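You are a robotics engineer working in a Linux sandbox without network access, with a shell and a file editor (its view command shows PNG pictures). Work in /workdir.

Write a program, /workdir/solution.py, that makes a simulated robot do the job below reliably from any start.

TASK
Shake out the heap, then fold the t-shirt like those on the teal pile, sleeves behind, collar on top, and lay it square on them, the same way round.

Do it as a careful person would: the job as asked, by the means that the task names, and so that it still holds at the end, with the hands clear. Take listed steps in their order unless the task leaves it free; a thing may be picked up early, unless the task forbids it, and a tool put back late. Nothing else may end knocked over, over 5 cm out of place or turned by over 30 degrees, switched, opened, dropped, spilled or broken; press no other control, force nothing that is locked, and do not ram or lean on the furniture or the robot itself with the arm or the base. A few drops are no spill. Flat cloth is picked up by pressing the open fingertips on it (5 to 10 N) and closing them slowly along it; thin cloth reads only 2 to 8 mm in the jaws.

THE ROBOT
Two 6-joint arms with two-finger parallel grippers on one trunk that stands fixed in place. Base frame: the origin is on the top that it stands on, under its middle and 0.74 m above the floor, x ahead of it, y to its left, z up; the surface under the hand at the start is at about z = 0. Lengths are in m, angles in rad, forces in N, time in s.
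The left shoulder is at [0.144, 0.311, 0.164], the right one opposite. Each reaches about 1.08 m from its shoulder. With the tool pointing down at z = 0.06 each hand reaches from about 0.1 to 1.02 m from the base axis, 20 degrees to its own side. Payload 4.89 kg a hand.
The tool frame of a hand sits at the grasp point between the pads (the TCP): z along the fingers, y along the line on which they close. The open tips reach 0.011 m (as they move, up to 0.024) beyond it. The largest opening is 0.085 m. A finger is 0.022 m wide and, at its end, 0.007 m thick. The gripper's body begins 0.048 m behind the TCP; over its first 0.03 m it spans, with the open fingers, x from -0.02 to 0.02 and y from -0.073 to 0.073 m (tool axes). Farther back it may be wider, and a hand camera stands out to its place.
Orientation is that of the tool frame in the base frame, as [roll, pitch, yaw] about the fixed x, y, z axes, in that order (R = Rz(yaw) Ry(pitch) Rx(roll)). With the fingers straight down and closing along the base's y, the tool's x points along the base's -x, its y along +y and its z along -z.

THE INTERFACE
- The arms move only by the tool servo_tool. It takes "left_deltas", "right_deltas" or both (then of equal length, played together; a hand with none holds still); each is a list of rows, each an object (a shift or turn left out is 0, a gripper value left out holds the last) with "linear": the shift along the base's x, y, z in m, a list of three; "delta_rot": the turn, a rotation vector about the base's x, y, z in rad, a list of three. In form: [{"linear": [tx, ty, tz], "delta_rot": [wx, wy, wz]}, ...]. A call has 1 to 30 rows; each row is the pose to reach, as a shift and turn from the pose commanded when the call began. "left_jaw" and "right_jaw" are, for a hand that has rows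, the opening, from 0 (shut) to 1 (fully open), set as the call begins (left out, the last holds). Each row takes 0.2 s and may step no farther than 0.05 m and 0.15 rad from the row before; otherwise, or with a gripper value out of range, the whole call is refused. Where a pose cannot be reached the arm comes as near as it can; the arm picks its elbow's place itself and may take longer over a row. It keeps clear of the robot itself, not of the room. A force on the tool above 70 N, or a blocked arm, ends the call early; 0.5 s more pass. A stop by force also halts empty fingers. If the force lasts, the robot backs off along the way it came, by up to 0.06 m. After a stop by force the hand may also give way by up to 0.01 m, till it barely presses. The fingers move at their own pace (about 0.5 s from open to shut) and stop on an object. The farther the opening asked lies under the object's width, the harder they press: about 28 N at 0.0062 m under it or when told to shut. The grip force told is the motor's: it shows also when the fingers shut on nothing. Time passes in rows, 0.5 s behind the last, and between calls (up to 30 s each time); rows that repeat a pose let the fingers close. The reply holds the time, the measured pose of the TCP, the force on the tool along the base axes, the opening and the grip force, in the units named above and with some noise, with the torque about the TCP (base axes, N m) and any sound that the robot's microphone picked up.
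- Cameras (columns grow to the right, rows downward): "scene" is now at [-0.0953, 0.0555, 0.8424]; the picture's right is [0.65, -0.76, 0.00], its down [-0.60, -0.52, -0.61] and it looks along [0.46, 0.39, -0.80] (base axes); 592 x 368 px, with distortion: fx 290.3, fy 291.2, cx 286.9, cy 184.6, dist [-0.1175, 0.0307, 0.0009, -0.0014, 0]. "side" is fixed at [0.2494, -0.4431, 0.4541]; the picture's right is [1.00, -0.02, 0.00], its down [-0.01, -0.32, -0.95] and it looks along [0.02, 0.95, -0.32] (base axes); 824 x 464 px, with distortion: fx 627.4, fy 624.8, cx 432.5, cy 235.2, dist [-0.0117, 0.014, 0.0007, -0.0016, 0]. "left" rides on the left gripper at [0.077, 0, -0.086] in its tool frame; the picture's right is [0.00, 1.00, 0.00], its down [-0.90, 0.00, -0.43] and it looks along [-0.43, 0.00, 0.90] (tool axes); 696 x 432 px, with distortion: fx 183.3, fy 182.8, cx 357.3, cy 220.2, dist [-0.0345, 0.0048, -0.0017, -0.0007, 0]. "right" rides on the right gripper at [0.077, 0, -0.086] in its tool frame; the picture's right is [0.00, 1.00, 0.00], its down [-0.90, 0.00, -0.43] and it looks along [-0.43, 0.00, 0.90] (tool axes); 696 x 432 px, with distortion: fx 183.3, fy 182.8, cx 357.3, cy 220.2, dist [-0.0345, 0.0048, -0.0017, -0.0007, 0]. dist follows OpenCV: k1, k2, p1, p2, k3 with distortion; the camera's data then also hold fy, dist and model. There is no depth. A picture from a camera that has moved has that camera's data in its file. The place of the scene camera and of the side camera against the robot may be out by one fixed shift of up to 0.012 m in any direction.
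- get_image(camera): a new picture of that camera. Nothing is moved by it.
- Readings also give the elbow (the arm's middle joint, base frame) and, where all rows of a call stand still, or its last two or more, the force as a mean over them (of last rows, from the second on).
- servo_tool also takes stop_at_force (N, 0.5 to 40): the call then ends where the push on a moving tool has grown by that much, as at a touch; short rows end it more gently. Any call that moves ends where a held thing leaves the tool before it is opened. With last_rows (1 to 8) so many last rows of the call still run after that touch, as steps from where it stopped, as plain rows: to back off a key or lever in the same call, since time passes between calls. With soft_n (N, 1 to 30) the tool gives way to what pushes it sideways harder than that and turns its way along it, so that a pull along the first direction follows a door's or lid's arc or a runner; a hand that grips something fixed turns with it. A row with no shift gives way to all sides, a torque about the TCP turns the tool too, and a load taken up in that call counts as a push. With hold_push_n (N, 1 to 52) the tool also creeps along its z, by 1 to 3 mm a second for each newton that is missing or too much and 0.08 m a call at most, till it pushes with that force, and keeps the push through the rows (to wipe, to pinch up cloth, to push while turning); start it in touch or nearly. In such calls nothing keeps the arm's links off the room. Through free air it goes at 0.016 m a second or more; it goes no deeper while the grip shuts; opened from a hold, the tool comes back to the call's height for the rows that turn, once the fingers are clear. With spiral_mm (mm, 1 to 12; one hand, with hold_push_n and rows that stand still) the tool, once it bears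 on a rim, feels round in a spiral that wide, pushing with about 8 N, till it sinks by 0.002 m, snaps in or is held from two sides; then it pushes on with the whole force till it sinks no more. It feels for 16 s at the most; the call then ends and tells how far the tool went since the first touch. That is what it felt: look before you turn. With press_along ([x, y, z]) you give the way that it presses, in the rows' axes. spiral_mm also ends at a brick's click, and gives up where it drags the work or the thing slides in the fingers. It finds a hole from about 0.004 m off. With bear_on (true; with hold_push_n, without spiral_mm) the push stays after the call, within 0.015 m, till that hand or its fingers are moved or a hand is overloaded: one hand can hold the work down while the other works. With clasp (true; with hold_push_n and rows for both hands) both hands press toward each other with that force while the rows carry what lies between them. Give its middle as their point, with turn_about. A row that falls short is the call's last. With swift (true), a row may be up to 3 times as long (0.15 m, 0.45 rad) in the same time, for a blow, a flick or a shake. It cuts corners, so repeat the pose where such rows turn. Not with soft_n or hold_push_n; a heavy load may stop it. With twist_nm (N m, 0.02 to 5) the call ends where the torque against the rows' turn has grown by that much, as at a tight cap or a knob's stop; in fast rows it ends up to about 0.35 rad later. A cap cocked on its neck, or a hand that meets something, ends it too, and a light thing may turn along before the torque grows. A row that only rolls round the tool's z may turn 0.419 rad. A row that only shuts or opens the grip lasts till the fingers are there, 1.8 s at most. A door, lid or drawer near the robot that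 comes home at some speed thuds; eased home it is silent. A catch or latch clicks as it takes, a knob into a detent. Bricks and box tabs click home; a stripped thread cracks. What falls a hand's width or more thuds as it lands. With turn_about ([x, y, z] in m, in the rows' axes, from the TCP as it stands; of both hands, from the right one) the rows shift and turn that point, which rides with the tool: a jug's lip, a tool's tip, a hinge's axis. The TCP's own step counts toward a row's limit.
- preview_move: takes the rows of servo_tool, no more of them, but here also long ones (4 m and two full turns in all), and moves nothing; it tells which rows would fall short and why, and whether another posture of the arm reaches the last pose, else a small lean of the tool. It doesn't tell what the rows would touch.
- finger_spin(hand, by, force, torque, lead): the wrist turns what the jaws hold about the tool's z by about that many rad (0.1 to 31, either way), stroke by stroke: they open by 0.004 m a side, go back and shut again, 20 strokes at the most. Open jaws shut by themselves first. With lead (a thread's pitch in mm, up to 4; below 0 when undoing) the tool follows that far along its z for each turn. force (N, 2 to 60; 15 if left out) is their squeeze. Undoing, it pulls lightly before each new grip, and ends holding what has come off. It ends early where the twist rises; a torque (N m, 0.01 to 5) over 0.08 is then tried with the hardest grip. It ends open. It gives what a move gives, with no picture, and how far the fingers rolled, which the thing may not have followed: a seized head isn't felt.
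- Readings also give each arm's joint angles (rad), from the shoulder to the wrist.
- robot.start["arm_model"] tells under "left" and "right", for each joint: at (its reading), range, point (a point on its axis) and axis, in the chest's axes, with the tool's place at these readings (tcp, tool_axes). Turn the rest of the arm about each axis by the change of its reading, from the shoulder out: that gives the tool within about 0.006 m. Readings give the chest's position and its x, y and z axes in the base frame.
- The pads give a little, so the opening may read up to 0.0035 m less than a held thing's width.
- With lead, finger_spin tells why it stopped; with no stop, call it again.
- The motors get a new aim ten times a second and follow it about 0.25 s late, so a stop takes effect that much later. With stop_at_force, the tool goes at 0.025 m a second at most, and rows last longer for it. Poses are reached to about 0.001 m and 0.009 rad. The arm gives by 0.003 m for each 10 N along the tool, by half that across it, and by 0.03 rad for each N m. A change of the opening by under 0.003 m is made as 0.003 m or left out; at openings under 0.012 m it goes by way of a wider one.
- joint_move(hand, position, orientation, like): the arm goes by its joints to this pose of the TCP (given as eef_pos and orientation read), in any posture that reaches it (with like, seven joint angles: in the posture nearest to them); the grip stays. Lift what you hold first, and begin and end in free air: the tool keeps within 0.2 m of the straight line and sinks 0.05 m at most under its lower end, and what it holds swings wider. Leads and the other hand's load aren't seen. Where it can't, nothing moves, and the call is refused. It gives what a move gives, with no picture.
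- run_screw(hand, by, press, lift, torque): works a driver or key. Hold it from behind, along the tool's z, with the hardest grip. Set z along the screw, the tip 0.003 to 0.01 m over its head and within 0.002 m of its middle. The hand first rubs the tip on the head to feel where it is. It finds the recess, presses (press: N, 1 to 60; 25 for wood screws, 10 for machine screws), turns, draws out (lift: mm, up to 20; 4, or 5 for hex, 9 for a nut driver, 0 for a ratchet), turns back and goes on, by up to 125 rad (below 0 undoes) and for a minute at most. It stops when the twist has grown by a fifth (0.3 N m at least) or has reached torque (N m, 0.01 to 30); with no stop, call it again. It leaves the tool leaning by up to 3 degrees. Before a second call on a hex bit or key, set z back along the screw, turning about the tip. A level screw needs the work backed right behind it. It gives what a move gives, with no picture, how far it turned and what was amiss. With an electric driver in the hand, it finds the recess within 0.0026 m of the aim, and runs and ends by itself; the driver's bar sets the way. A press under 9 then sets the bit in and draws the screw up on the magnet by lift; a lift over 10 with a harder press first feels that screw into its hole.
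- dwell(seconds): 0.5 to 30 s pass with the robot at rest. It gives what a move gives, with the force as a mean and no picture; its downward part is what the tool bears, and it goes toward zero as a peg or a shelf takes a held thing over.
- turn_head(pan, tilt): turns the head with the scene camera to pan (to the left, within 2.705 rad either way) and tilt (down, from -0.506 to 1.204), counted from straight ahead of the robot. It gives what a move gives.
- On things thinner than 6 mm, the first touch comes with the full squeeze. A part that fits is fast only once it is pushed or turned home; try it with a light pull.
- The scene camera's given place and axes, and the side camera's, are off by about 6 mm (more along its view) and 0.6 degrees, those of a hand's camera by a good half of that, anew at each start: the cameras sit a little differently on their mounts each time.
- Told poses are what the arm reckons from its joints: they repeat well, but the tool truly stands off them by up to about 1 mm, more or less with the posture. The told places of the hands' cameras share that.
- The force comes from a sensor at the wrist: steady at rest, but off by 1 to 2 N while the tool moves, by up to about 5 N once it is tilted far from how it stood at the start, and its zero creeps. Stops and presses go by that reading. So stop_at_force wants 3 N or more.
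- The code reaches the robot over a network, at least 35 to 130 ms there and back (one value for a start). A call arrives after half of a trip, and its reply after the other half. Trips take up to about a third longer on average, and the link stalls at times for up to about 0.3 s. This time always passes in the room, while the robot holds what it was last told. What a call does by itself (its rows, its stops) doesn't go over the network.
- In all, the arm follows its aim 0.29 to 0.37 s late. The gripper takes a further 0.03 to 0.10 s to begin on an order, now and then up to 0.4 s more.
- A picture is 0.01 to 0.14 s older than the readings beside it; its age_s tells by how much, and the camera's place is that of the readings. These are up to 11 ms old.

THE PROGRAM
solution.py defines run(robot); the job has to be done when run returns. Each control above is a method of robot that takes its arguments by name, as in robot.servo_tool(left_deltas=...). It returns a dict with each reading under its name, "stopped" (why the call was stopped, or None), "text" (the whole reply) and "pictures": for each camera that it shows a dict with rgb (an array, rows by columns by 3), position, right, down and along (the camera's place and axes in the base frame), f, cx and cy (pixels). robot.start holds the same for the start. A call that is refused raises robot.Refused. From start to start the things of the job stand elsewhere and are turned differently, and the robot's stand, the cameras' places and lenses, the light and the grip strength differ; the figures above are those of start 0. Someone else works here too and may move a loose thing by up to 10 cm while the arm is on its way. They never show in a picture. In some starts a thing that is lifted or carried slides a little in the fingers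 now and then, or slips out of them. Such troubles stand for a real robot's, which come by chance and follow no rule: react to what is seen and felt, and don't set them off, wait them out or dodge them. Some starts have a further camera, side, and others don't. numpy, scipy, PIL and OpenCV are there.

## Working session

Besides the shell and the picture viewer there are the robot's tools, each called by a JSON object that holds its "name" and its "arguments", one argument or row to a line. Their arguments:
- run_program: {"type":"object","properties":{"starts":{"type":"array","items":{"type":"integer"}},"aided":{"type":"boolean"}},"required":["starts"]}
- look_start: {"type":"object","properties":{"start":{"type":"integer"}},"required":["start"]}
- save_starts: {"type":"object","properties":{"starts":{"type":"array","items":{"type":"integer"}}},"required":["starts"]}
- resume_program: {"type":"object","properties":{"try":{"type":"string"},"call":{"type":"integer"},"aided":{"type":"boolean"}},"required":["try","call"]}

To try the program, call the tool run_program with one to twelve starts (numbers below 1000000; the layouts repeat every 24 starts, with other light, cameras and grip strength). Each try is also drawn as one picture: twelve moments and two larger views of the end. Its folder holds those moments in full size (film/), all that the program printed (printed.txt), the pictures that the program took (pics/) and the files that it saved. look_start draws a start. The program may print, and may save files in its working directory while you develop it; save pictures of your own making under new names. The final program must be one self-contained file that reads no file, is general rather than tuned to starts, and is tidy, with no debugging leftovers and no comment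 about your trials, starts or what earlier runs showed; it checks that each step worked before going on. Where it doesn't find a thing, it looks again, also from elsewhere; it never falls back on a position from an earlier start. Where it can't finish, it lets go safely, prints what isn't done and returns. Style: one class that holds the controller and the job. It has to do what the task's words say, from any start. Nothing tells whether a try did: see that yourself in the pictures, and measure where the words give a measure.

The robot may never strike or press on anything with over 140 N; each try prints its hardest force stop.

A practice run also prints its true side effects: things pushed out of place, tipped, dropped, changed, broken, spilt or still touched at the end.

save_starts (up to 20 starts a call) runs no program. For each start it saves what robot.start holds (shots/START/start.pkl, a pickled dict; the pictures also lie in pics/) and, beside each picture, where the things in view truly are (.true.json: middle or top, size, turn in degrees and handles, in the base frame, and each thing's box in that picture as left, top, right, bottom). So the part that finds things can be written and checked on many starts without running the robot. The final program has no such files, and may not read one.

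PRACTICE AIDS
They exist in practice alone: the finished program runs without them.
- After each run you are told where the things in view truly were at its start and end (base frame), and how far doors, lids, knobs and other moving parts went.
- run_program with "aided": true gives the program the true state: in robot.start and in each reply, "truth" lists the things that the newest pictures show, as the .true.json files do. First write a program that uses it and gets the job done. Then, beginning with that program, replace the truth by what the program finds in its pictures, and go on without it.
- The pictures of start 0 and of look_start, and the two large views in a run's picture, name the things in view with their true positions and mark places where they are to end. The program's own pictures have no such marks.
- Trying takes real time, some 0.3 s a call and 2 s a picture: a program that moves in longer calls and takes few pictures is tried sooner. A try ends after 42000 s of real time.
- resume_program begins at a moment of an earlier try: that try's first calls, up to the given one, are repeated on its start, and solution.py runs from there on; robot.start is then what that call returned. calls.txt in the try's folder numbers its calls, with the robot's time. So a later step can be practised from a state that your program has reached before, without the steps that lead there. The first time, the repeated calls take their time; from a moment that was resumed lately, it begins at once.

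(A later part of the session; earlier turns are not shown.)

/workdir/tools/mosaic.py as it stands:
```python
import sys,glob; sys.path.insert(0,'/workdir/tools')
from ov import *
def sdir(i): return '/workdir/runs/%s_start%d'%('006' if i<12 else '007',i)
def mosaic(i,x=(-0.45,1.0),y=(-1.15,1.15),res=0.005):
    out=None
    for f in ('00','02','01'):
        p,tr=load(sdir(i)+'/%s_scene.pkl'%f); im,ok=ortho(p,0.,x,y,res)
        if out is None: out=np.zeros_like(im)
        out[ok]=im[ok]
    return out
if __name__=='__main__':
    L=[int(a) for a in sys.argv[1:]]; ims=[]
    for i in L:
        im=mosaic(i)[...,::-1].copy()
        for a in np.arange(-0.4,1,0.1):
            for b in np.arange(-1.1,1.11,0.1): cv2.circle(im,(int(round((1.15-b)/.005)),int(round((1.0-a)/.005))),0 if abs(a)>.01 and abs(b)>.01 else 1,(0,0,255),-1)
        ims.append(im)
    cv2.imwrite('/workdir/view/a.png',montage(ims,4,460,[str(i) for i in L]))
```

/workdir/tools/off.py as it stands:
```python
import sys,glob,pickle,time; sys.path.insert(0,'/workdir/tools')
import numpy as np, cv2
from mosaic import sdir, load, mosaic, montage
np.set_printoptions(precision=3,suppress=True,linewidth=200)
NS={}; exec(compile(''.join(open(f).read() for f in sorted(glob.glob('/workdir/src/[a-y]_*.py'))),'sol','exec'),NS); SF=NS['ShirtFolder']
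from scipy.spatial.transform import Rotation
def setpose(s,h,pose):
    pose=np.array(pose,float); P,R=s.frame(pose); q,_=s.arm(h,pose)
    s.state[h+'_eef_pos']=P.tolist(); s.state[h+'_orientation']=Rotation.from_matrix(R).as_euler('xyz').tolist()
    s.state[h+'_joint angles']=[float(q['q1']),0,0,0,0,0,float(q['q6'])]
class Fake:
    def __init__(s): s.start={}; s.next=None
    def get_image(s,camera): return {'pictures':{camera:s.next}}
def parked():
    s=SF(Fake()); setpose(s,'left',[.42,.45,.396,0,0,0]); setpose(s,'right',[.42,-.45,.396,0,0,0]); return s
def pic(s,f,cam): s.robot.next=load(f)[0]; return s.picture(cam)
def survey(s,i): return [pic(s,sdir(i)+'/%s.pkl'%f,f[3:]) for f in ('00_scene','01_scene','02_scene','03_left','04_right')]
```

```bash
cd /workdir; ls tools runs | head -120; cat tools/mk.sh; cat tools/mock.py
```

```text
runs:
005_start21
006_start0
006_start1
006_start10
006_start11
006_start2
006_start3
006_start4
006_start5
006_start6
006_start7
006_start8
006_start9
007_start12
007_start13
007_start14
007_start15
007_start16
007_start17
007_start18
007_start19
007_start20
007_start21
007_start22
007_start23
008_start20
009_start10
009_start12
009_start20
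010_start20
011_start20
012_start20
013_start20
014_start20
015_start20
016_start116
016_start140
016_start20
016_start44
016_start68
016_start92
017_start116
017_start140
017_start164
017_start188
017_start20
017_start212
017_start236
017_start260
017_start284
017_start44
017_start68
017_start92
018_start116
018_start140
018_start164
018_start188
018_start20
018_start44
018_start68
018_start92
019_start20
020_start0
020_start1
020_start10
020_start11
020_start12
020_start14
020_start17
020_start18
020_start2
020_start20
020_start6
020_start8
021_start0
021_start1
021_start10
021_start11
021_start12
021_start13
021_start17
021_start2
021_start20
021_start22
021_start3
021_start5
022_start0
022_start11
022_start12
022_start13
022_start16
022_start17
022_start2
022_start20
022_start3
022_start4
022_start5
022_start7
023_start0
023_start11
023_start12
023_start13
023_start16
023_start17
023_start2
023_start20
023_start3
023_start4
023_start5
023_start7
024_start0
024_start1
024_start11
024_start12
024_start13
024_start16
024_start17
024_start2
024_start20
export OMP_NUM_THREADS=1 OPENBLAS_NUM_THREADS=1; cd /workdir
a=(); b=(); i=0; for s in "$@"; do if ((i++%2)); then a+=($s); else b+=($s); fi; done
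tools/py tools/mock.py ${a[@]} & tools/py tools/mock.py ${b[@]}; wait
for s in "$@"; do echo == $s $(grep -E "PLACE" /tmp/mock_start$s/log.txt | sed 's/np.float64//;s/array//')  $(grep -E "PLAN [a-z]" /tmp/mock_start$s/log.txt | awk '{print $4}');  grep -E "NEG|FAIL" /tmp/mock_start$s/log.txt | cut -c1-200; done
"""kinematic mock: no cloth physics; the shirt's outline is scripted by stage"""
from off import *
import os
src=''.join(open(f).read() for f in sorted(glob.glob('/workdir/src/*.py'))); G={}; exec(compile(src,'solution','exec'),G); open('/tmp/sol.py','w').write(src)
L=pickle.load(open('/workdir/tools/layouts.pkl','rb'))
class Mock:
    class Refused(Exception): pass
    def __init__(m,i):
        m.i=i; m.start=pickle.load(open('/workdir/shots/%d/start.pkl'%i,'rb')); m.s=s=SF(m); s.state=dict(m.start); s.table=L[i]['table']; s.pile=L[i]['pile']; m.worst={}; m.n=0; m.rel=[]; rg=np.random.default_rng(i); m.err={h:rg.normal(size=6)*[.0035,.0035,.005,.006,.006,.006] for h in ('left','right')}; G['log']('TRUE',{k:1000*v for k,v in m.err.items()},L[i]['pile']['centre'],L[i]['pile']['heading'])
        c=L[i]['cuffs']; a=s.angle(c[1]-c[0]); m.poly=c.mean(0)+np.array([(-.125,.012),(-.08,-.05),(-.04,-.09),(.04,-.09),(.085,-.04),(.126,0),(.085,.04),(.04,.09),(-.04,.09),(-.07,.05)])@s.axes(a); m.print=None
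    def reply(m): return dict(m.s.state,stopped=None)
    def turn_head(m,pan,tilt): m.s.state['head pan, tilt']=[pan,tilt]; m.s.state['t']+=1.3; return m.reply()
    def dwell(m,seconds): m.s.state['t']+=seconds; return m.reply()
    def servo_tool(m,**k):
        s=m.s; P={}; n=0
        for h in ('left','right'):
            rows=k.get(h+'_deltas')
            if rows is None: continue
            assert 0<len(rows)<=30 and n in(0,len(rows)); n=len(rows)
            p0,R0=s.frame(s.pose(h)); pl,Rl=p0,R0; P[h]=[]; f=3 if k.get('swift') else 1
            for r in rows:
                p=p0+r.get('linear',[0,0,0]); R=Rotation.from_rotvec(r.get('delta_rot',[0,0,0])).as_matrix()@R0
                assert np.linalg.norm(p-pl)<=0.05*f and Rotation.from_matrix(R@Rl.T).magnitude()<=0.15*f,(p-pl,Rotation.from_matrix(R@Rl.T).magnitude())
                pl,Rl=p,R; s.state[h+'_eef_pos']=p.tolist(); s.state[h+'_orientation']=Rotation.from_matrix(R).as_euler('xyz').tolist(); q=s.pose(h); setpose(s,h,q); P[h].append(q)
            if h+'_jaw' in k:
                was=s.state[h+'_grip_width']; s.state[h+'_grip_width']=max(0.085*k[h+'_jaw'],0.004)
                if was<0.005 and k[h+'_jaw']>0: m.rel.append(P[h][0][:2])
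                if k[h+'_jaw']==0: m.got=np.array([s.pose(x)[:2] for x in ('left','right')])
        sp={}
        for h in ('left','right'):
            sl,sp[h]=s.slack(h,np.array(P.get(h,[s.pose(h)]*n))); key=(m.job.step,'free' if k.get('swift') else 'work'); m.worst[key]=min(m.worst.get(key,1),sl.min())
            if sl.min()<-0.008: G['log']('NEG',h,np.round(sl,3),P.get(h,[0]*n)[sl.argmin()])
        ap=s.apart(sp['left'],sp['right']); m.worst[key]=min(m.worst[key],ap.min())
        if ap.min()<-0.008: G['log']('NEG apart',np.round(ap,3))
        if m.job.paths: m.job.lastpaths=m.job.paths
        span=np.linalg.norm((s.pose('left')-s.pose('right'))[:2]); pull=3*(span>(0.39 if m.n==0 else 0.125 if m.n==6 else 0.235))*s.unit(s.angle(s.pose('left')-s.pose('right')))
        s.state['left_ft_force']=np.r_[-pull,0].round(1).tolist(); s.state['right_ft_force']=np.r_[pull,0].round(1).tolist()
        if m.rel: m.released(np.array(m.rel)); m.rel=[]
        s.state['t']=round(s.state['t']+0.2*n+0.6+(0.6 if 'hold_push_n' in k else 0),1); return m.reply()
    def released(m,p):
        s=m.s; m.n+=1; c=p.mean(0); a=s.angle(p[0]-p[-1])-np.pi/2; sym=lambda h:np.vstack([h,np.array(h)[::-1]*[1,-1]])
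        if m.n==1 and np.cos(m.job.place[1])<0: a+=np.pi
        if m.n==1: m.poly=c+sym([(-.31,.157),(-.07,.157),(-.05,.22),(.015,.25)])@s.axes(a); m.print=c-0.05*s.unit(a)
        if m.n==2: a=a+np.pi*(np.cos(a-m.job.place[1])<0); m.c,m.a=c-0.2*s.unit(a),a; m.half=np.array([(0.22,0.157),(-0.04,0.157),(-0.03,0.215),(-0.11,0.26),(-0.21,0.058),(-0.22,0.05),(-0.212,0)]); m.poly=m.c+sym(m.half)@s.axes(a); m.print=None
        strip=np.array([(.22,.08),(-.2,.08),(-.21,.058),(-.22,.05),(-.212,0)])
        if m.n==3:
            sg=np.sign((m.got.mean(0)-m.c)@s.axes(m.a)[1]); m.poly=m.c+np.vstack([strip,m.half[::-1]*[1,-1]])*[1,sg]@s.axes(m.a)
        if m.n==4: m.poly=m.c+sym(strip)@s.axes(m.a)
        if m.n==5:
            sg=np.sign((c-m.c)@s.unit(m.a)); m.poly=m.c+sym([(.245,0),(.25,.05),(.225,.085),(.025,.085)])@s.axes(m.a)*sg; m.print=m.c+0.1*s.unit(m.a)*sg
        if m.n==6: m.poly=None
        if m.n>=7:
            P=m.job.lastpaths; a=s.angle((P['left'][-3]+P['right'][-3]-P['left'][-7]-P['right'][-7])[:2]); m.poly=c+sym([(-.4,.11),(-.1,.12),(-.05,.15),(.025,.08)])@s.axes(a); m.print=None
    def get_image(m,camera):
        s=m.s
        if camera in('scene','side'):
            k=int(round(s.state['head pan, tilt'][0]/0.9))+1; return {'pictures':{camera:load(sdir(m.i)+'/%02d_scene.pkl'%k)[0]}}
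        l=s.lens(camera); P,R=s.frame(s.pose(camera)); p=dict(l,position=P+R@l['position'],**{k:R@l[k] for k in('right','down','along')})
        im=np.full(l['rgb'].shape,150,'u1'); told=p; p=s.remount(p,m.err[camera])
        def draw(poly,z,col):
            poly=np.vstack([np.linspace(a,b,12) for a,b in zip(poly,np.roll(poly,-1,0))]); u,v,ok=s.project(p,np.c_[poly,np.full(len(poly),z)])
            if ok.sum()>2: cv2.fillPoly(im,[np.round(np.c_[u,v][ok]*16).astype('i4')],col,cv2.LINE_AA,4)
        star=np.array([(0.045 if k%2 else 0.025)*s.unit(k*np.pi/6) for k in range(12)])
        if m.poly is not None: draw(m.poly,0.004,(45,110,100))
        if m.poly is not None and m.print is not None: draw(m.print+star,0.004,(160,160,160))
        q=s.pile; draw(q['centre']+q['size']/2*np.array([(1,1),(1,-1),(-1,-1),(-1,1)])@s.axes(q['heading']),0.038,(45,110,100)); [draw(q['centre']+(o+k*star)@s.axes(q['heading']),0.038,(160,160,160)) for o,k in (((-.03,0),1),((-.085,.05),.5),((-.085,-.05),.5),((-.01,.06),.25),((-.01,-.06),.25))]
        told['rgb']=im; return {'pictures':{camera:told}}
if __name__=='__main__':
    for i in map(int,sys.argv[1:]):
        d='/tmp/mock_start%d'%i; os.system('rm -rf %s; mkdir %s'%(d,d)); os.chdir(d); G['_log']=None; G['variant'](i); G['LIMIT'].clear(); t=time.time()
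        m=Mock(i); m.job=G['Dev'](m); m.job.extra=False; m.job.do_job()
        print(i,'t',m.s.state['t'],'cpu %.0f'%(time.time()-t),'released',m.n,{k:round(float(v),3) for k,v in m.worst.items() if v<-0.002},flush=True)
```

```bash
cd /workdir && cat tools/fin.py tools/v.py tools/ed.py; cat tools/py; df -h . | tail -1
```

```text
"""fin.py run [starts]: last check picture in the pile's frame, collar up, with the pile's outline and 1.5 cm beyond"""
from off import *
import os
from scipy import ndimage
s=parked(); ims=[];lab=[]; W=int(os.environ.get('W',400)); R=0.17
ds=sorted(glob.glob('/workdir/runs/'+sys.argv[1]+'*'),key=lambda d:int(d.split('start')[1]))
if len(sys.argv)>2: ds=[d for d in ds if d.split('start')[1] in sys.argv[2].split(',')]
for d in ds:
    fs=sorted(glob.glob(d+'/[0-9][0-9]_check_look.pkl'))
    for f in (fs if os.environ.get('ALL') else fs[-1:]):
        p=load(f)[0]; P=p['pile']; ax=s.axes(P['heading']); t=np.linspace(R,-R,W)
        loc=np.stack(np.meshgrid(t,t,indexing='ij'),-1); pts=np.concatenate([P['centre']+loc@ax,np.full((W,W,1),P['top']+0.008)],-1)
        u,v,ins=s.project(p,pts); col=cv2.remap(p['rgb'].astype('f4'),u.astype('f4'),v.astype('f4'),cv2.INTER_CUBIC)
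        m=s.teal(col,ins); lb,n=ndimage.label(m); m=ndimage.binary_fill_holes(lb==np.bincount(lb[lb>0]).argmax()); q=loc[m]
        im=np.ascontiguousarray(np.clip(col*110/np.median(col[m][:,1]),0,255).astype('u1')[...,::-1])
        px=lambda a,b:(int((R-b)*W/2/R),int((R-a)*W/2/R))
        h=np.array([0.222,0.18])/2
        for e,c in ((0,(0,255,255)),(0.015,(0,0,255))): cv2.rectangle(im,px(*(h+e)),px(*-(h+e)),c,1)
        cv2.line(im,px(R,0),px(R-0.04,0),(0,0,255))
        over=1000*np.r_[q[:,0].max()-h[0],-q[:,0].min()-h[0],q[:,1].max()-h[1],-q[:,1].min()-h[1]]
        txt='top %.0f bot %.0f L %.0f R %.0f'%tuple(over); print(d.split('start')[1],txt,'cam h %.2f off %.2f'%(p['position'][2],np.linalg.norm(p['position'][:2]-P['centre'])))
        cv2.putText(im,txt,(4,W-6),0,0.5,(0,0,200)); ims.append(im); lab.append(d.split('start')[1])
cv2.imwrite('/workdir/view/a.png',montage(ims,int(os.environ.get('C',4)),W,lab))
"""v.py run starts width cols spec... ; spec = glob prefix (after NN_), optional #k for kth match; look pictures drawn as plan views (prefix r: raw)"""
from off import *
import os
s=parked()
def view(f,W,mode):
    p=load(f)[0]
    if mode=='r' or 'screens' not in p or 'scene' in f:
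        im=p['rgb'][...,::-1]
        if mode=='c':
            h,w=im.shape[:2]; im=im[int(h*.25):int(h*.9),int(w*.25):int(w*.75)]
        return np.clip(im*1.3,0,255).astype('u1')
    eye=p['position']; c=eye[:2]+p['along'][:2]*0
    g,col,seen=s.plan_view(p,c,0.6,0.004,0.01); t=s.teal(col,seen); b=s.blobs(g,t,0.005)
    if b: c=min((g[x].mean(0) for x in b[:2]),key=lambda q:np.linalg.norm(q-c))
    R=float(os.environ.get('R',0.32)); g,col,seen=s.plan_view(p,c,R,float(os.environ.get('Z',0.004)),2*R/W)
    im=np.ascontiguousarray(np.clip(col*float(os.environ.get('G',1.5)),0,255).astype('u1')[::-1,::-1,::-1])
    px=lambda q:(int((c[1]+R-q[1])*W/2/R),int((c[0]+R-q[0])*W/2/R))
    for x in np.arange(-.3,1,.1):
        for y in np.arange(-.9,1,.1): cv2.circle(im,px((x,y)),1,(0,0,255),-1)
    cv2.putText(im,'c %.2f %.2f'%tuple(c),(2,W-4),0,0.4,(0,255,255))
    for k,q in p.get('marks',[]): cv2.drawMarker(im,px(q),(0,255,255) if k else (255,0,255),0,8)
    return im
run,starts,W,C=sys.argv[1],sys.argv[2],int(sys.argv[3]),int(sys.argv[4]); ims=[];lab=[]
ds=sorted(glob.glob('/workdir/runs/'+run+'*'),key=lambda d:int(d.split('start')[1]))
if starts!='all': ds=[d for n in starts.split(',') for d in ds if d.split('start')[1]==n]
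for d in ds:
    for sp in sys.argv[5:]:
        mode,sp=sp.split(':') if ':' in sp else ('t',sp); sp,k=sp.split('#') if '#' in sp else (sp,'0')
        fs=sorted(glob.glob(d+'/[0-9][0-9]_'+sp+'*.pkl'))
        for f in (fs if k=='*' else fs[int(k):][:1] or [None]):
            if f is None and os.environ.get('SKIP'): continue
            ims.append(view(f,W,mode) if f else np.zeros((10,W,3),'u1')); lab.append(d.split('start')[1]+' '+(os.path.basename(f)[:-4] if f else ''))
cv2.imwrite('/workdir/view/'+os.environ.get('O','a')+'.png',montage(ims,C,W,lab))
def sub(f,a,b):
    f='/workdir/src/'+f; t=open(f).read(); assert t.count(a)==1,(f,a,t.count(a)); open(f,'w').write(t.replace(a,b))
def cut(f,start,end,new):
    f='/workdir/src/'+f; t=open(f).read(); i=t.index(start); j=t.index(end,i) if end else len(t); open(f,'w').write(t[:i]+new+t[j:])
#!/bin/bash
PYTHONPATH=/workdir/tools:$PYTHONPATH exec python3 "$@"
/dev/vda        252G  3.8G   78G   5% /
```

```bash
cd /workdir && W=500 C=3 tools/py tools/fin.py 025 11,14,22,18,9,15; ls runs/025_start11; grep -vE "^    " runs/025_start11/log.txt | cut -c1-220
```

```text
9 top -5 bot 12 L 17 R 19 cam h 0.38 off 0.01
11 top -0 bot 16 L 4 R -2 cam h 0.38 off 0.00
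14 top -2 bot 24 L 13 R -4 cam h 0.37 off 0.00
15 top -6 bot 15 L 10 R 8 cam h 0.38 off 0.00
18 top 8 bot 10 L 12 R 14 cam h 0.46 off 0.00
22 top 4 bot 15 L 13 R -4 cam h 0.38 off 0.00
00_survey_scene.pkl
01_survey_scene.pkl
02_survey_scene.pkl
03_survey_look.pkl
04_survey_look.pkl
05_survey_look.pkl
06_survey_look.pkl
07_survey_look.pkl
08_survey_look.pkl
09_survey_look.pkl
10_survey_look.pkl
11_spread_out_look.pkl
12_shake_out_look.pkl
13_spread_out_look.pkl
14_spread_out_look.pkl
15_fold_sides_look.pkl
16_halve_look.pkl
17_halve_downsi.pkl
18_halve_downsc.pkl
19_stack_look.pkl
20_stack_look.pkl
21_stack_hangsi.pkl
22_stack_hangsc.pkl
23_stack_downsi.pkl
24_stack_downsc.pkl
25_check_look.pkl
26_redo_look.pkl
27_redo_look.pkl
calls.txt
film.png
log.txt
printed.txt
solution.py
VARIANT {'carry': 'flip', 'strip': 0.165, 'slant': 0}
STEP survey 0.0 ()
BOX survey [ 0.125 -0.178] 0.060 [0.217 0.176]
MOUNTS ({'left': array([ 0.579, -3.381,  1.487, -4.15 , -3.14 ,  8.496]), 'right': array([-0.512, -1.394,  3.622,  0.393, -0.376,  2.593])}, np.float64(0.03466289055814377)) [array([0.995, 0.998, 0.997, 0.999, 0.998], dt
BOX survey [ 0.125 -0.18 ] 0.063 [0.22  0.178]
DONE survey 29.6 [0.325 0.31 ] [array([ 0.125, -0.18 ]), np.float64(0.06264544327633069), array([0.22 , 0.178]), np.float64(0.03466289055814377)]
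PLACE (array([0.42, 0.  ]), np.float64(-1.1780972450961746))
STEP spread_out 29.6 (array([0.325, 0.31 ]), (array([0.42, 0.  ]), np.float64(-1.1780972450961746)))
HEM [0.738 0.62 ] print 0.0001 cut 0.00 area 0.030 length 0.170
STEP shake_out 43.2 
PLAN shake_out cost 2.2 apart 0.025
PLAN   left slack 0.020 [ 0.247  0.382  0.006 -0.086  0.379  0.028] [ 0.626  0.06   0.04  -1.765 -0.083  0.13 ] spin -96 leans 0.38 0.15
PLAN   right slack 0.049 [ 0.387  0.235  0.002  0.185  0.011 -0.059] [ 0.317 -0.178  0.04  -1.494 -0.06  -0.005] spin -96 leans 0.06 0.06
PINCH shake_out [0.0068, 0.0042]
DONE shake_out 90.5  
HEM [2.218 0.995] print 0.0023 cut 0.00 area 0.098 length 0.321
STEP turn_over 90.5 
PLAN turn_over cost 0.4 apart 0.033
PLAN   left slack 0.025 [ 0.448  0.216 -0.002  0.657 -0.037  0.048] [ 0.622 -0.122  0.012  0.393 -0.164  0.197] spin -15 leans 0.06 0.26
PLAN   right slack 0.036 [ 0.23   0.048 -0.002  0.657 -0.037  0.048] [ 0.364 -0.229  0.012  0.393 -0.023  0.055] spin -15 leans 0.06 0.06
PINCH turn_over [0.0049, 0.0049]
DONE turn_over 116.8 None 
HEM [-1.182  0.999] print 0.0001 cut 0.00 area 0.145 length 0.439
FLAT (array([ 0.422, -0.022]), np.float64(-1.1470531929273218), np.float64(0.4341787992602451))
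AMISS (np.float64(0.0), np.float64(0.23471598223021395))
DONE spread_out 120.4  
STEP fold_sides 120.4 
FLAT (array([ 0.422, -0.022]), np.float64(-1.1470531929273218), np.float64(0.4341787992602451))
PLAN fold_sides cost 0.1 apart 0.108
PLAN   left slack 0.049 [ 0.577  0.151 -0.002 -1.147  0.055  0.025] [ 0.382  0.063  0.015 -1.147 -0.492 -0.222] spin 0 leans 0.06 0.54
PLAN   right slack 0.022 [ 0.629 -0.151 -0.001 -1.147  0.003  0.139] [ 0.57  -0.178  0.015 -1.147 -0.492 -0.222] spin 0 leans 0.14 0.54
PINCH fold_sides [0.0053, 0.003]
PLAN fold_sides cost 0.0 apart 0.127
PLAN   left slack 0.032 [ 0.189 -0.015 -0.002 -1.147 -0.055 -0.025] [ 0.414  0.086  0.015 -1.147  0.492  0.222] spin 0 leans 0.06 0.54
PLAN   right slack 0.048 [ 0.396 -0.252 -0.002 -1.147 -0.055 -0.025] [ 0.467 -0.22   0.015 -1.147  0.492  0.222] spin 0 leans 0.06 0.54
PINCH fold_sides [0.003, 0.0049]
DONE fold_sides 160.9 (array([ 0.422, -0.022]), np.float64(-1.1470531929273218)) 
STEP halve 160.9 (array([ 0.422, -0.022]), np.float64(-1.1470531929273218))
BOX halve [ 0.427 -0.031] -1.167 [0.44  0.156]
PLAN halve cost 1.5 apart 0.022
PLAN   left slack 0.032 [ 0.55  -0.191  0.001 -2.738  0.253  0.043] [ 0.412  0.132  0.03  -2.738 -0.031  0.546] spin 0 leans 0.26 0.55
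PLAN   right slack 0.035 [ 0.457 -0.231  0.002  0.404 -0.321 -0.203] [ 0.319  0.092  0.03   0.404 -0.47   0.108] spin 0 leans 0.38 0.48
PINCH halve [0.0076, 0.0046]
DONE halve 184.3 (array([0.385, 0.068]), np.float64(1.974631370994426)) 
STEP stack 184.3 (array([0.385, 0.068]), np.float64(1.974631370994426))
BOX stack [ 0.123 -0.18 ] 0.066 [0.219 0.178]
BOX stack [0.391 0.055] 1.997 [0.217 0.161]
PLAN stack cost 4.0 apart 0.012
PLAN   left slack 0.021 [ 0.475 -0.002  0.003 -2.715  0.29  -0.033] [ 0.051 -0.131  0.069 -1.505  0.631  0.491] spin 69 leans 0.29 0.80
PLAN   right slack 0.015 [ 0.378 -0.046  0.003  0.426 -0.166 -0.24 ] [ 0.058 -0.237  0.069  1.637 -0.147  0.307] spin 69 leans 0.29 0.34
PINCH stack [0.0099, 0.008]
DONE stack 211.9 None [array([ 0.123, -0.18 ]), np.float64(0.06601956127156142), array([0.219, 0.178]), np.float64(0.03466289055814377)]
CHECK 214.1 over 0.016 shift [-0.008 -0.004] worst [0.012 0.01 ] scores [0.805 0.931 0.897 0.953 0.944]
STEP take_off 214.1 
STEP shake_out 214.1 
PLAN redo cost 1.9 apart 0.017
PLAN   left slack 0.021 [ 0.2   -0.112  0.049 -1.505  0.035  0.378] [ 0.57  -0.074  0.04  -2.487  0.178  0.094] spin -56 leans 0.38 0.20
PLAN   right slack 0.015 [ 0.209 -0.236  0.045  1.637  0.06   0.004] [ 0.467 -0.154  0.04   0.654 -0.105 -0.189] spin -56 leans 0.06 0.22
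PINCH redo [0.0065, 0.0061]
DONE shake_out 249.3  
DONE take_off 249.3  
HEM [1.018 0.793] print 0.0030 cut 0.00 area 0.071 length 0.270
STEP shake_out 249.3 
PLAN redo cost 1.3 apart 0.020
PLAN   left slack 0.031 [ 0.359  0.185  0.005 -1.702 -0.027  0.256] [ 0.624 -0.086  0.04  -1.796 -0.058  0.013] spin -5 leans 0.26 0.06
PLAN   right slack 0.055 [ 0.267  0.137  0.006  1.44  -0.108 -0.364] [ 0.365 -0.193  0.04   1.346 -0.058  0.013] spin -5 leans 0.38 0.06
PINCH redo [0.0065, 0.0072]
DONE shake_out 286.8  
HEM [0.178 0.937] print 0.0001 cut 0.00 area 0.095 length 0.339
```

View /workdir/view/a.png

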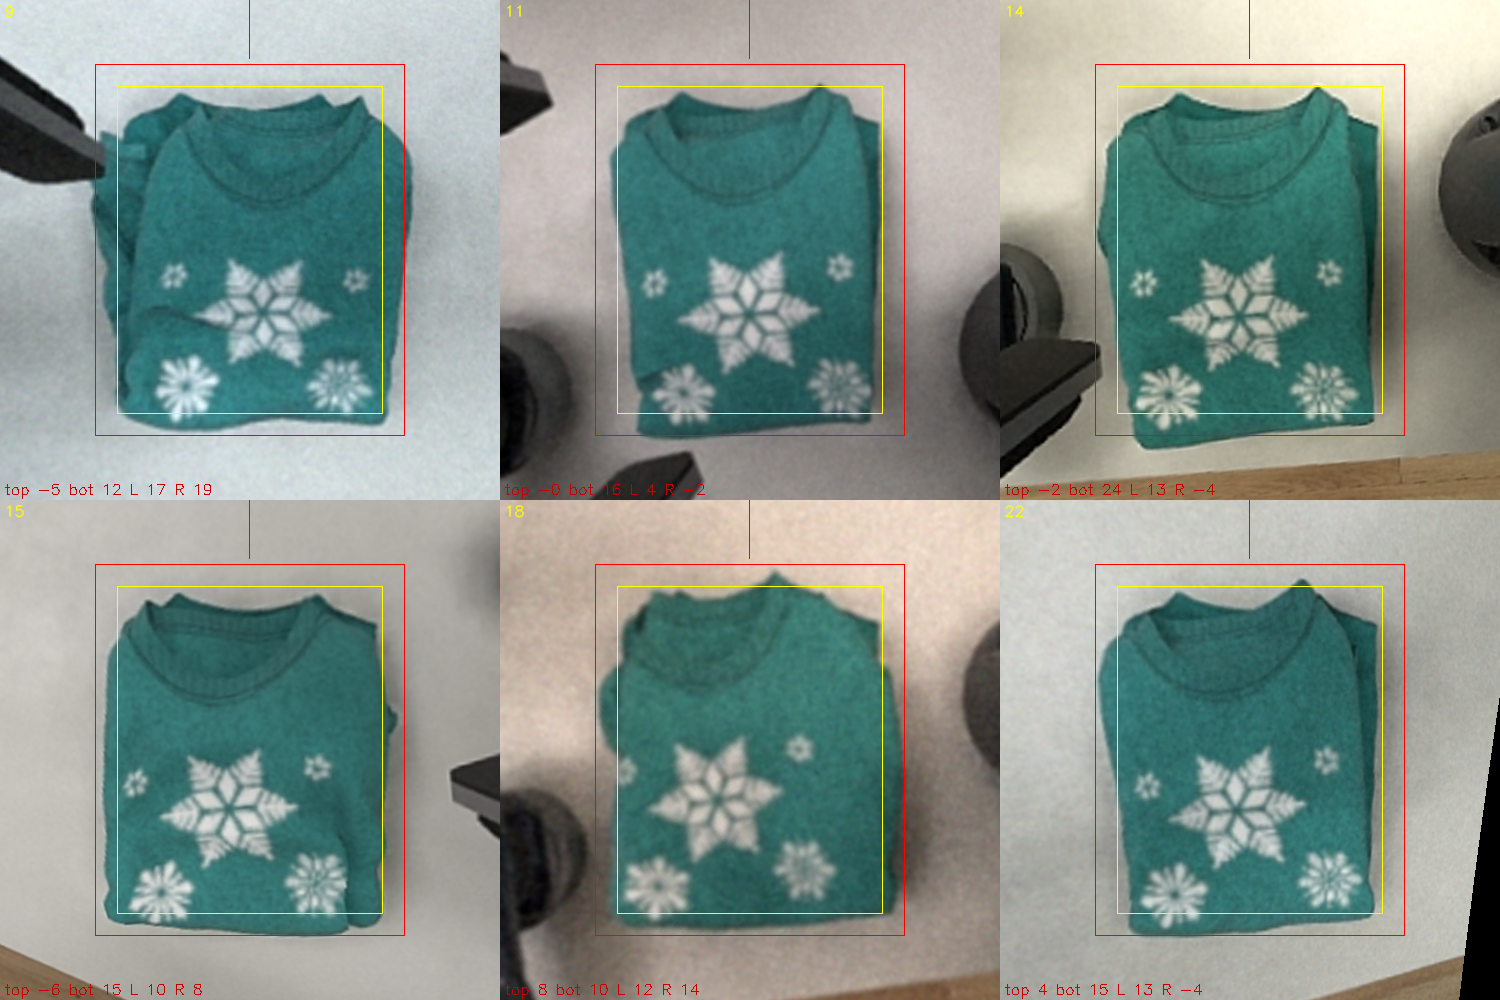

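```bash
cd /workdir && cat tools/sides.py; cat tools/off.py; R=0.28 tools/py tools/v.py 025 11,14,22 450 4 spread_out_look#-1 fold_sides_look halve_look stack_look#-1
```

```text
"""sides.py run: outlines flat / after fold 1 / after fold 2 in the flat shirt's frame, collar up"""
from off import *
import re,os
s=parked(); ims=[];lab=[]; K=900
for d in sorted(glob.glob('/workdir/runs/'+sys.argv[1]+'*'),key=lambda d:int(d.split('start')[1])):
    t=open(d+'/log.txt').read(); m=re.findall(r'FLAT \(array\(\[ *(\S+) *, *(\S+) *\]\), np.float64\((\S+)\), np.float64\((\S+)\)\)',t)
    if not m: continue
    x,y,h,Ln=map(float,m[-1]); ax=s.axes(h); neck=np.array([x,y])-Ln/2*s.unit(h); s.table=[(np.array([1.,0]),9,False)]
    g=lambda n:sorted(glob.glob(d+'/[0-9][0-9]_'+n+'.pkl'))
    fs=[f[-1] for f in (g('spread_out_look'),g('fold_sides_look'),g('halve_look') or g('stack_look'),g('halve_look') and g('stack_look')) if f]
    im=np.zeros((520,520,3),'u1'); px=lambda P:np.round(np.c_[260+K*((P-neck)@ax.T)[:,1],40+K*((P-neck)@ax.T)[:,0]]).astype('i4')
    for v in (-.095,0,.095): cv2.line(im,(int(260+K*v),0),(int(260+K*v),520),(70,70,70))
    for v in (0,.235): cv2.line(im,(0,int(40+K*v)),(520,int(40+K*v)),(70,70,70))
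    o=d.split('start')[1]
    for f,col in zip(fs,((255,255,255),(0,255,255),(0,0,255),(0,255,0))):
        p=load(f)[0]; s.pile=p['pile']; sh=s.outline(p,np.array([x,y]),0.42,0.006)
        if not sh: continue
        for q in px(sh['points'][sh['depth']<0.002]): cv2.circle(im,tuple(map(int,q)),1,col,-1)
        for k,q in p.get('marks',[]): cv2.drawMarker(im,tuple(map(int,px(q[None])[0])),col,1 if k else 0,12,2)
        loc=(sh['points']-neck)@ax.T
        if col==(0,0,255): o+=' '+' '.join('%4.0f/%4.0f'%tuple(1000*np.percentile(loc[abs(loc[:,0]-st)<0.004,1],(100,0))) for st in (.06,.12,.18,.24,.32,.37))
    print(o); ims.append(im); lab.append(d.split('start')[1])
cv2.imwrite('/workdir/view/a.png',montage(ims,4 if len(ims)>9 else 3,480,lab))
import sys,glob,pickle,time; sys.path.insert(0,'/workdir/tools')
import numpy as np, cv2
from mosaic import sdir, load, mosaic, montage
np.set_printoptions(precision=3,suppress=True,linewidth=200)
NS={}; exec(compile(''.join(open(f).read() for f in sorted(glob.glob('/workdir/src/[a-y]_*.py'))),'sol','exec'),NS); SF=NS['ShirtFolder']
from scipy.spatial.transform import Rotation
def setpose(s,h,pose):
    pose=np.array(pose,float); P,R=s.frame(pose); q,_=s.arm(h,pose)
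    s.state[h+'_eef_pos']=P.tolist(); s.state[h+'_orientation']=Rotation.from_matrix(R).as_euler('xyz').tolist()
    s.state[h+'_joint angles']=[float(q['q1']),0,0,0,0,0,float(q['q6'])]
class Fake:
    def __init__(s): s.start={}; s.next=None
    def get_image(s,camera): return {'pictures':{camera:s.next}}
def parked():
    s=SF(Fake()); setpose(s,'left',[.42,.45,.396,0,0,0]); setpose(s,'right',[.42,-.45,.396,0,0,0]); return s
def pic(s,f,cam): s.robot.next=load(f)[0]; return s.picture(cam)
def survey(s,i): return [pic(s,sdir(i)+'/%s.pkl'%f,f[3:]) for f in ('00_scene','01_scene','02_scene','03_left','04_right')]
```

View /workdir/view/a.png

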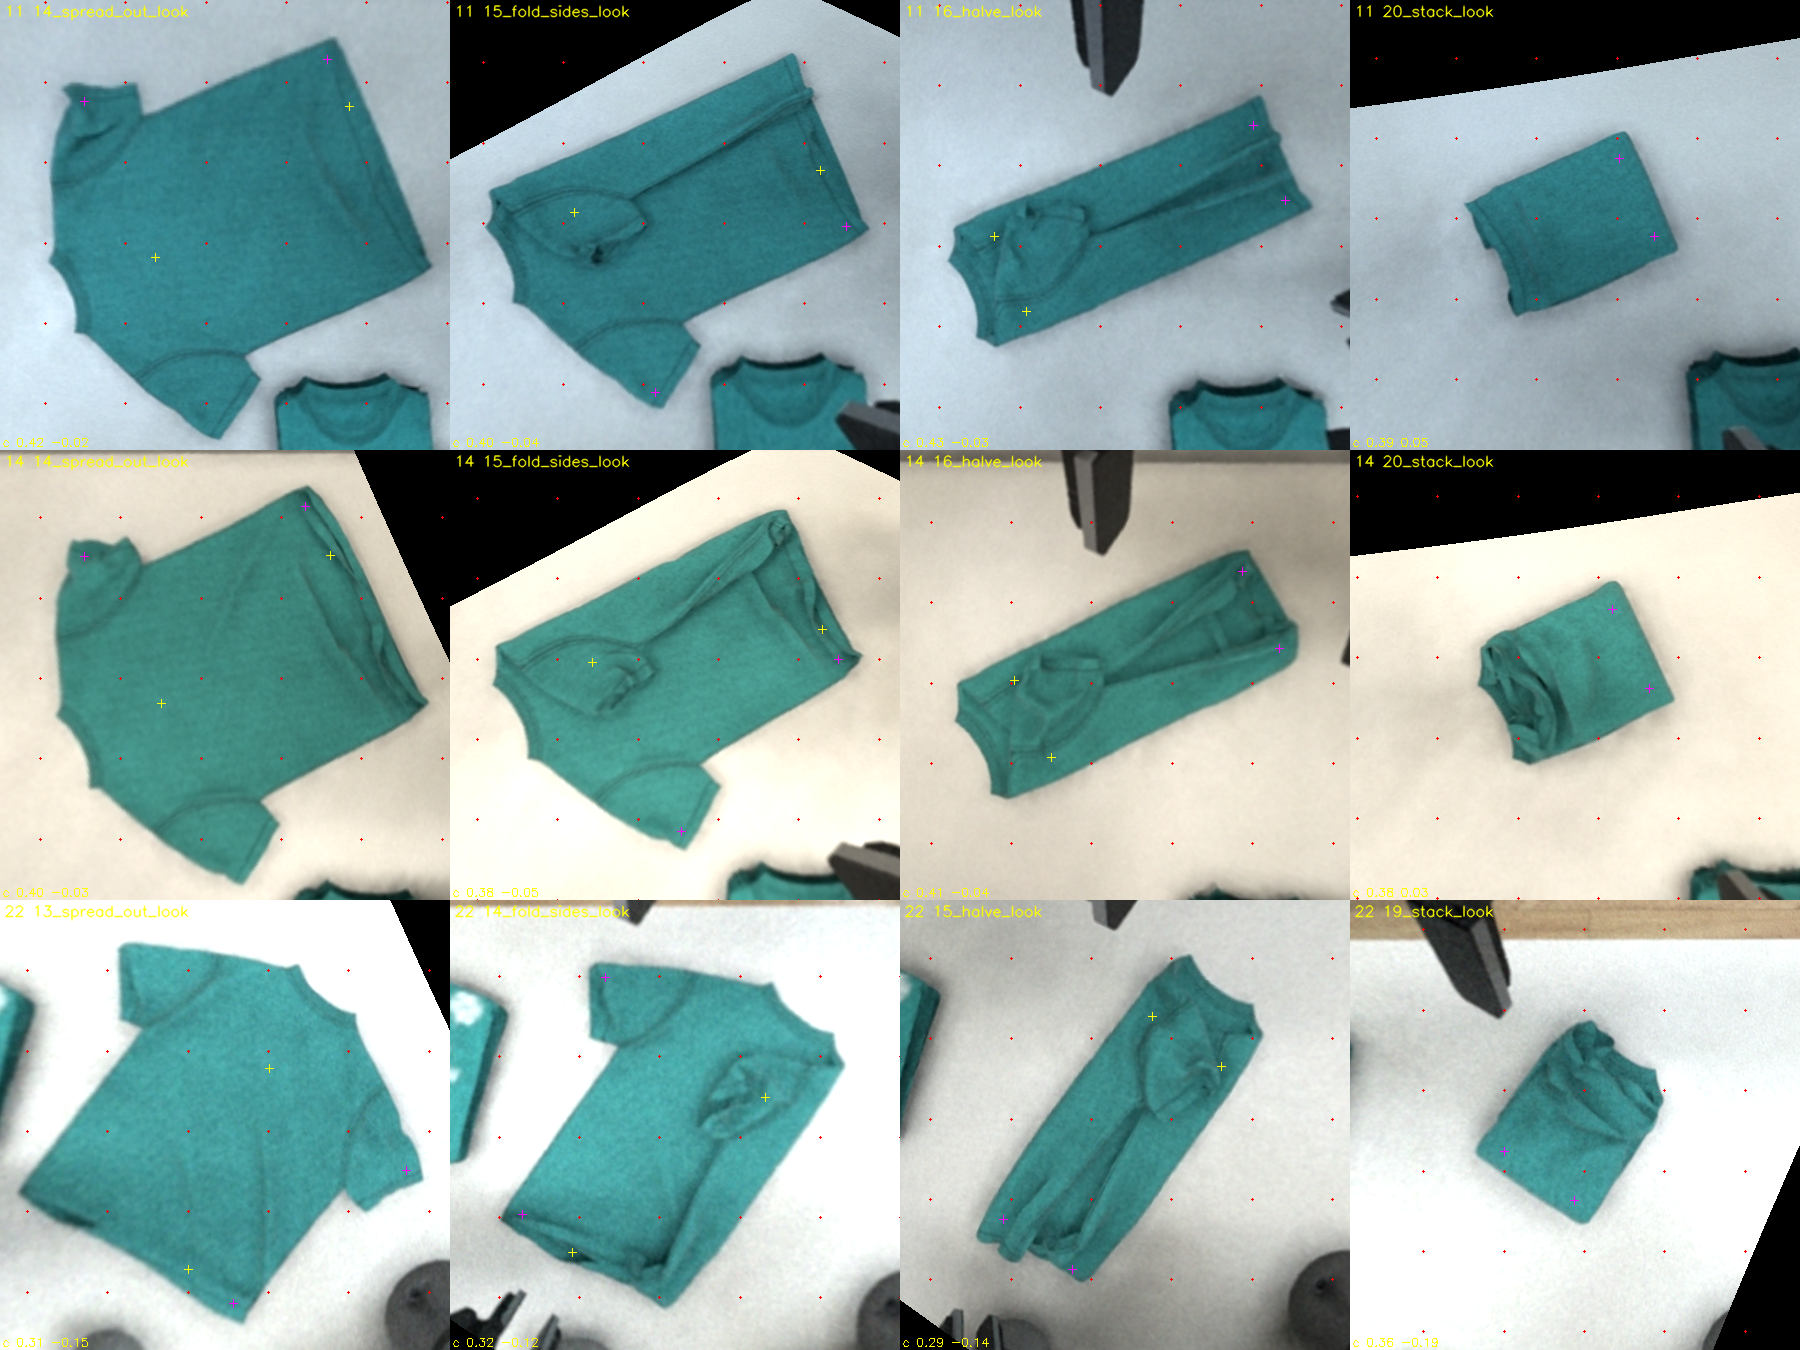

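```bash
cd /workdir && tools/py tools/sides.py 025
```

```text
2   87/ -79   89/ -78   92/ -77   96/ -76   99/ -75  102/ -69
3
6   80/ -77   86/ -82   84/ -82   83/ -80   79/ -80   84/ -77
9   73/ -67   92/ -73   99/ -75  107/ -75  116/ -68  122/ -66
10   81/ -67   80/ -74   81/ -82   84/ -91   81/-101   77/-103
11   84/ -74   83/ -76   79/ -77   78/ -78   75/ -78   74/ -78
14   82/ -77   83/ -82   79/ -81   79/ -83   75/ -88   71/ -88
15   99/ -74  103/ -78  100/ -78  101/ -72  101/ -59   99/ -55
18   56/ -80   72/ -95   85/-101   90/ -95   93/ -76   85/ -69
21
22   79/ -76   84/ -77   84/ -78   84/ -79   86/ -77   82/ -74
```

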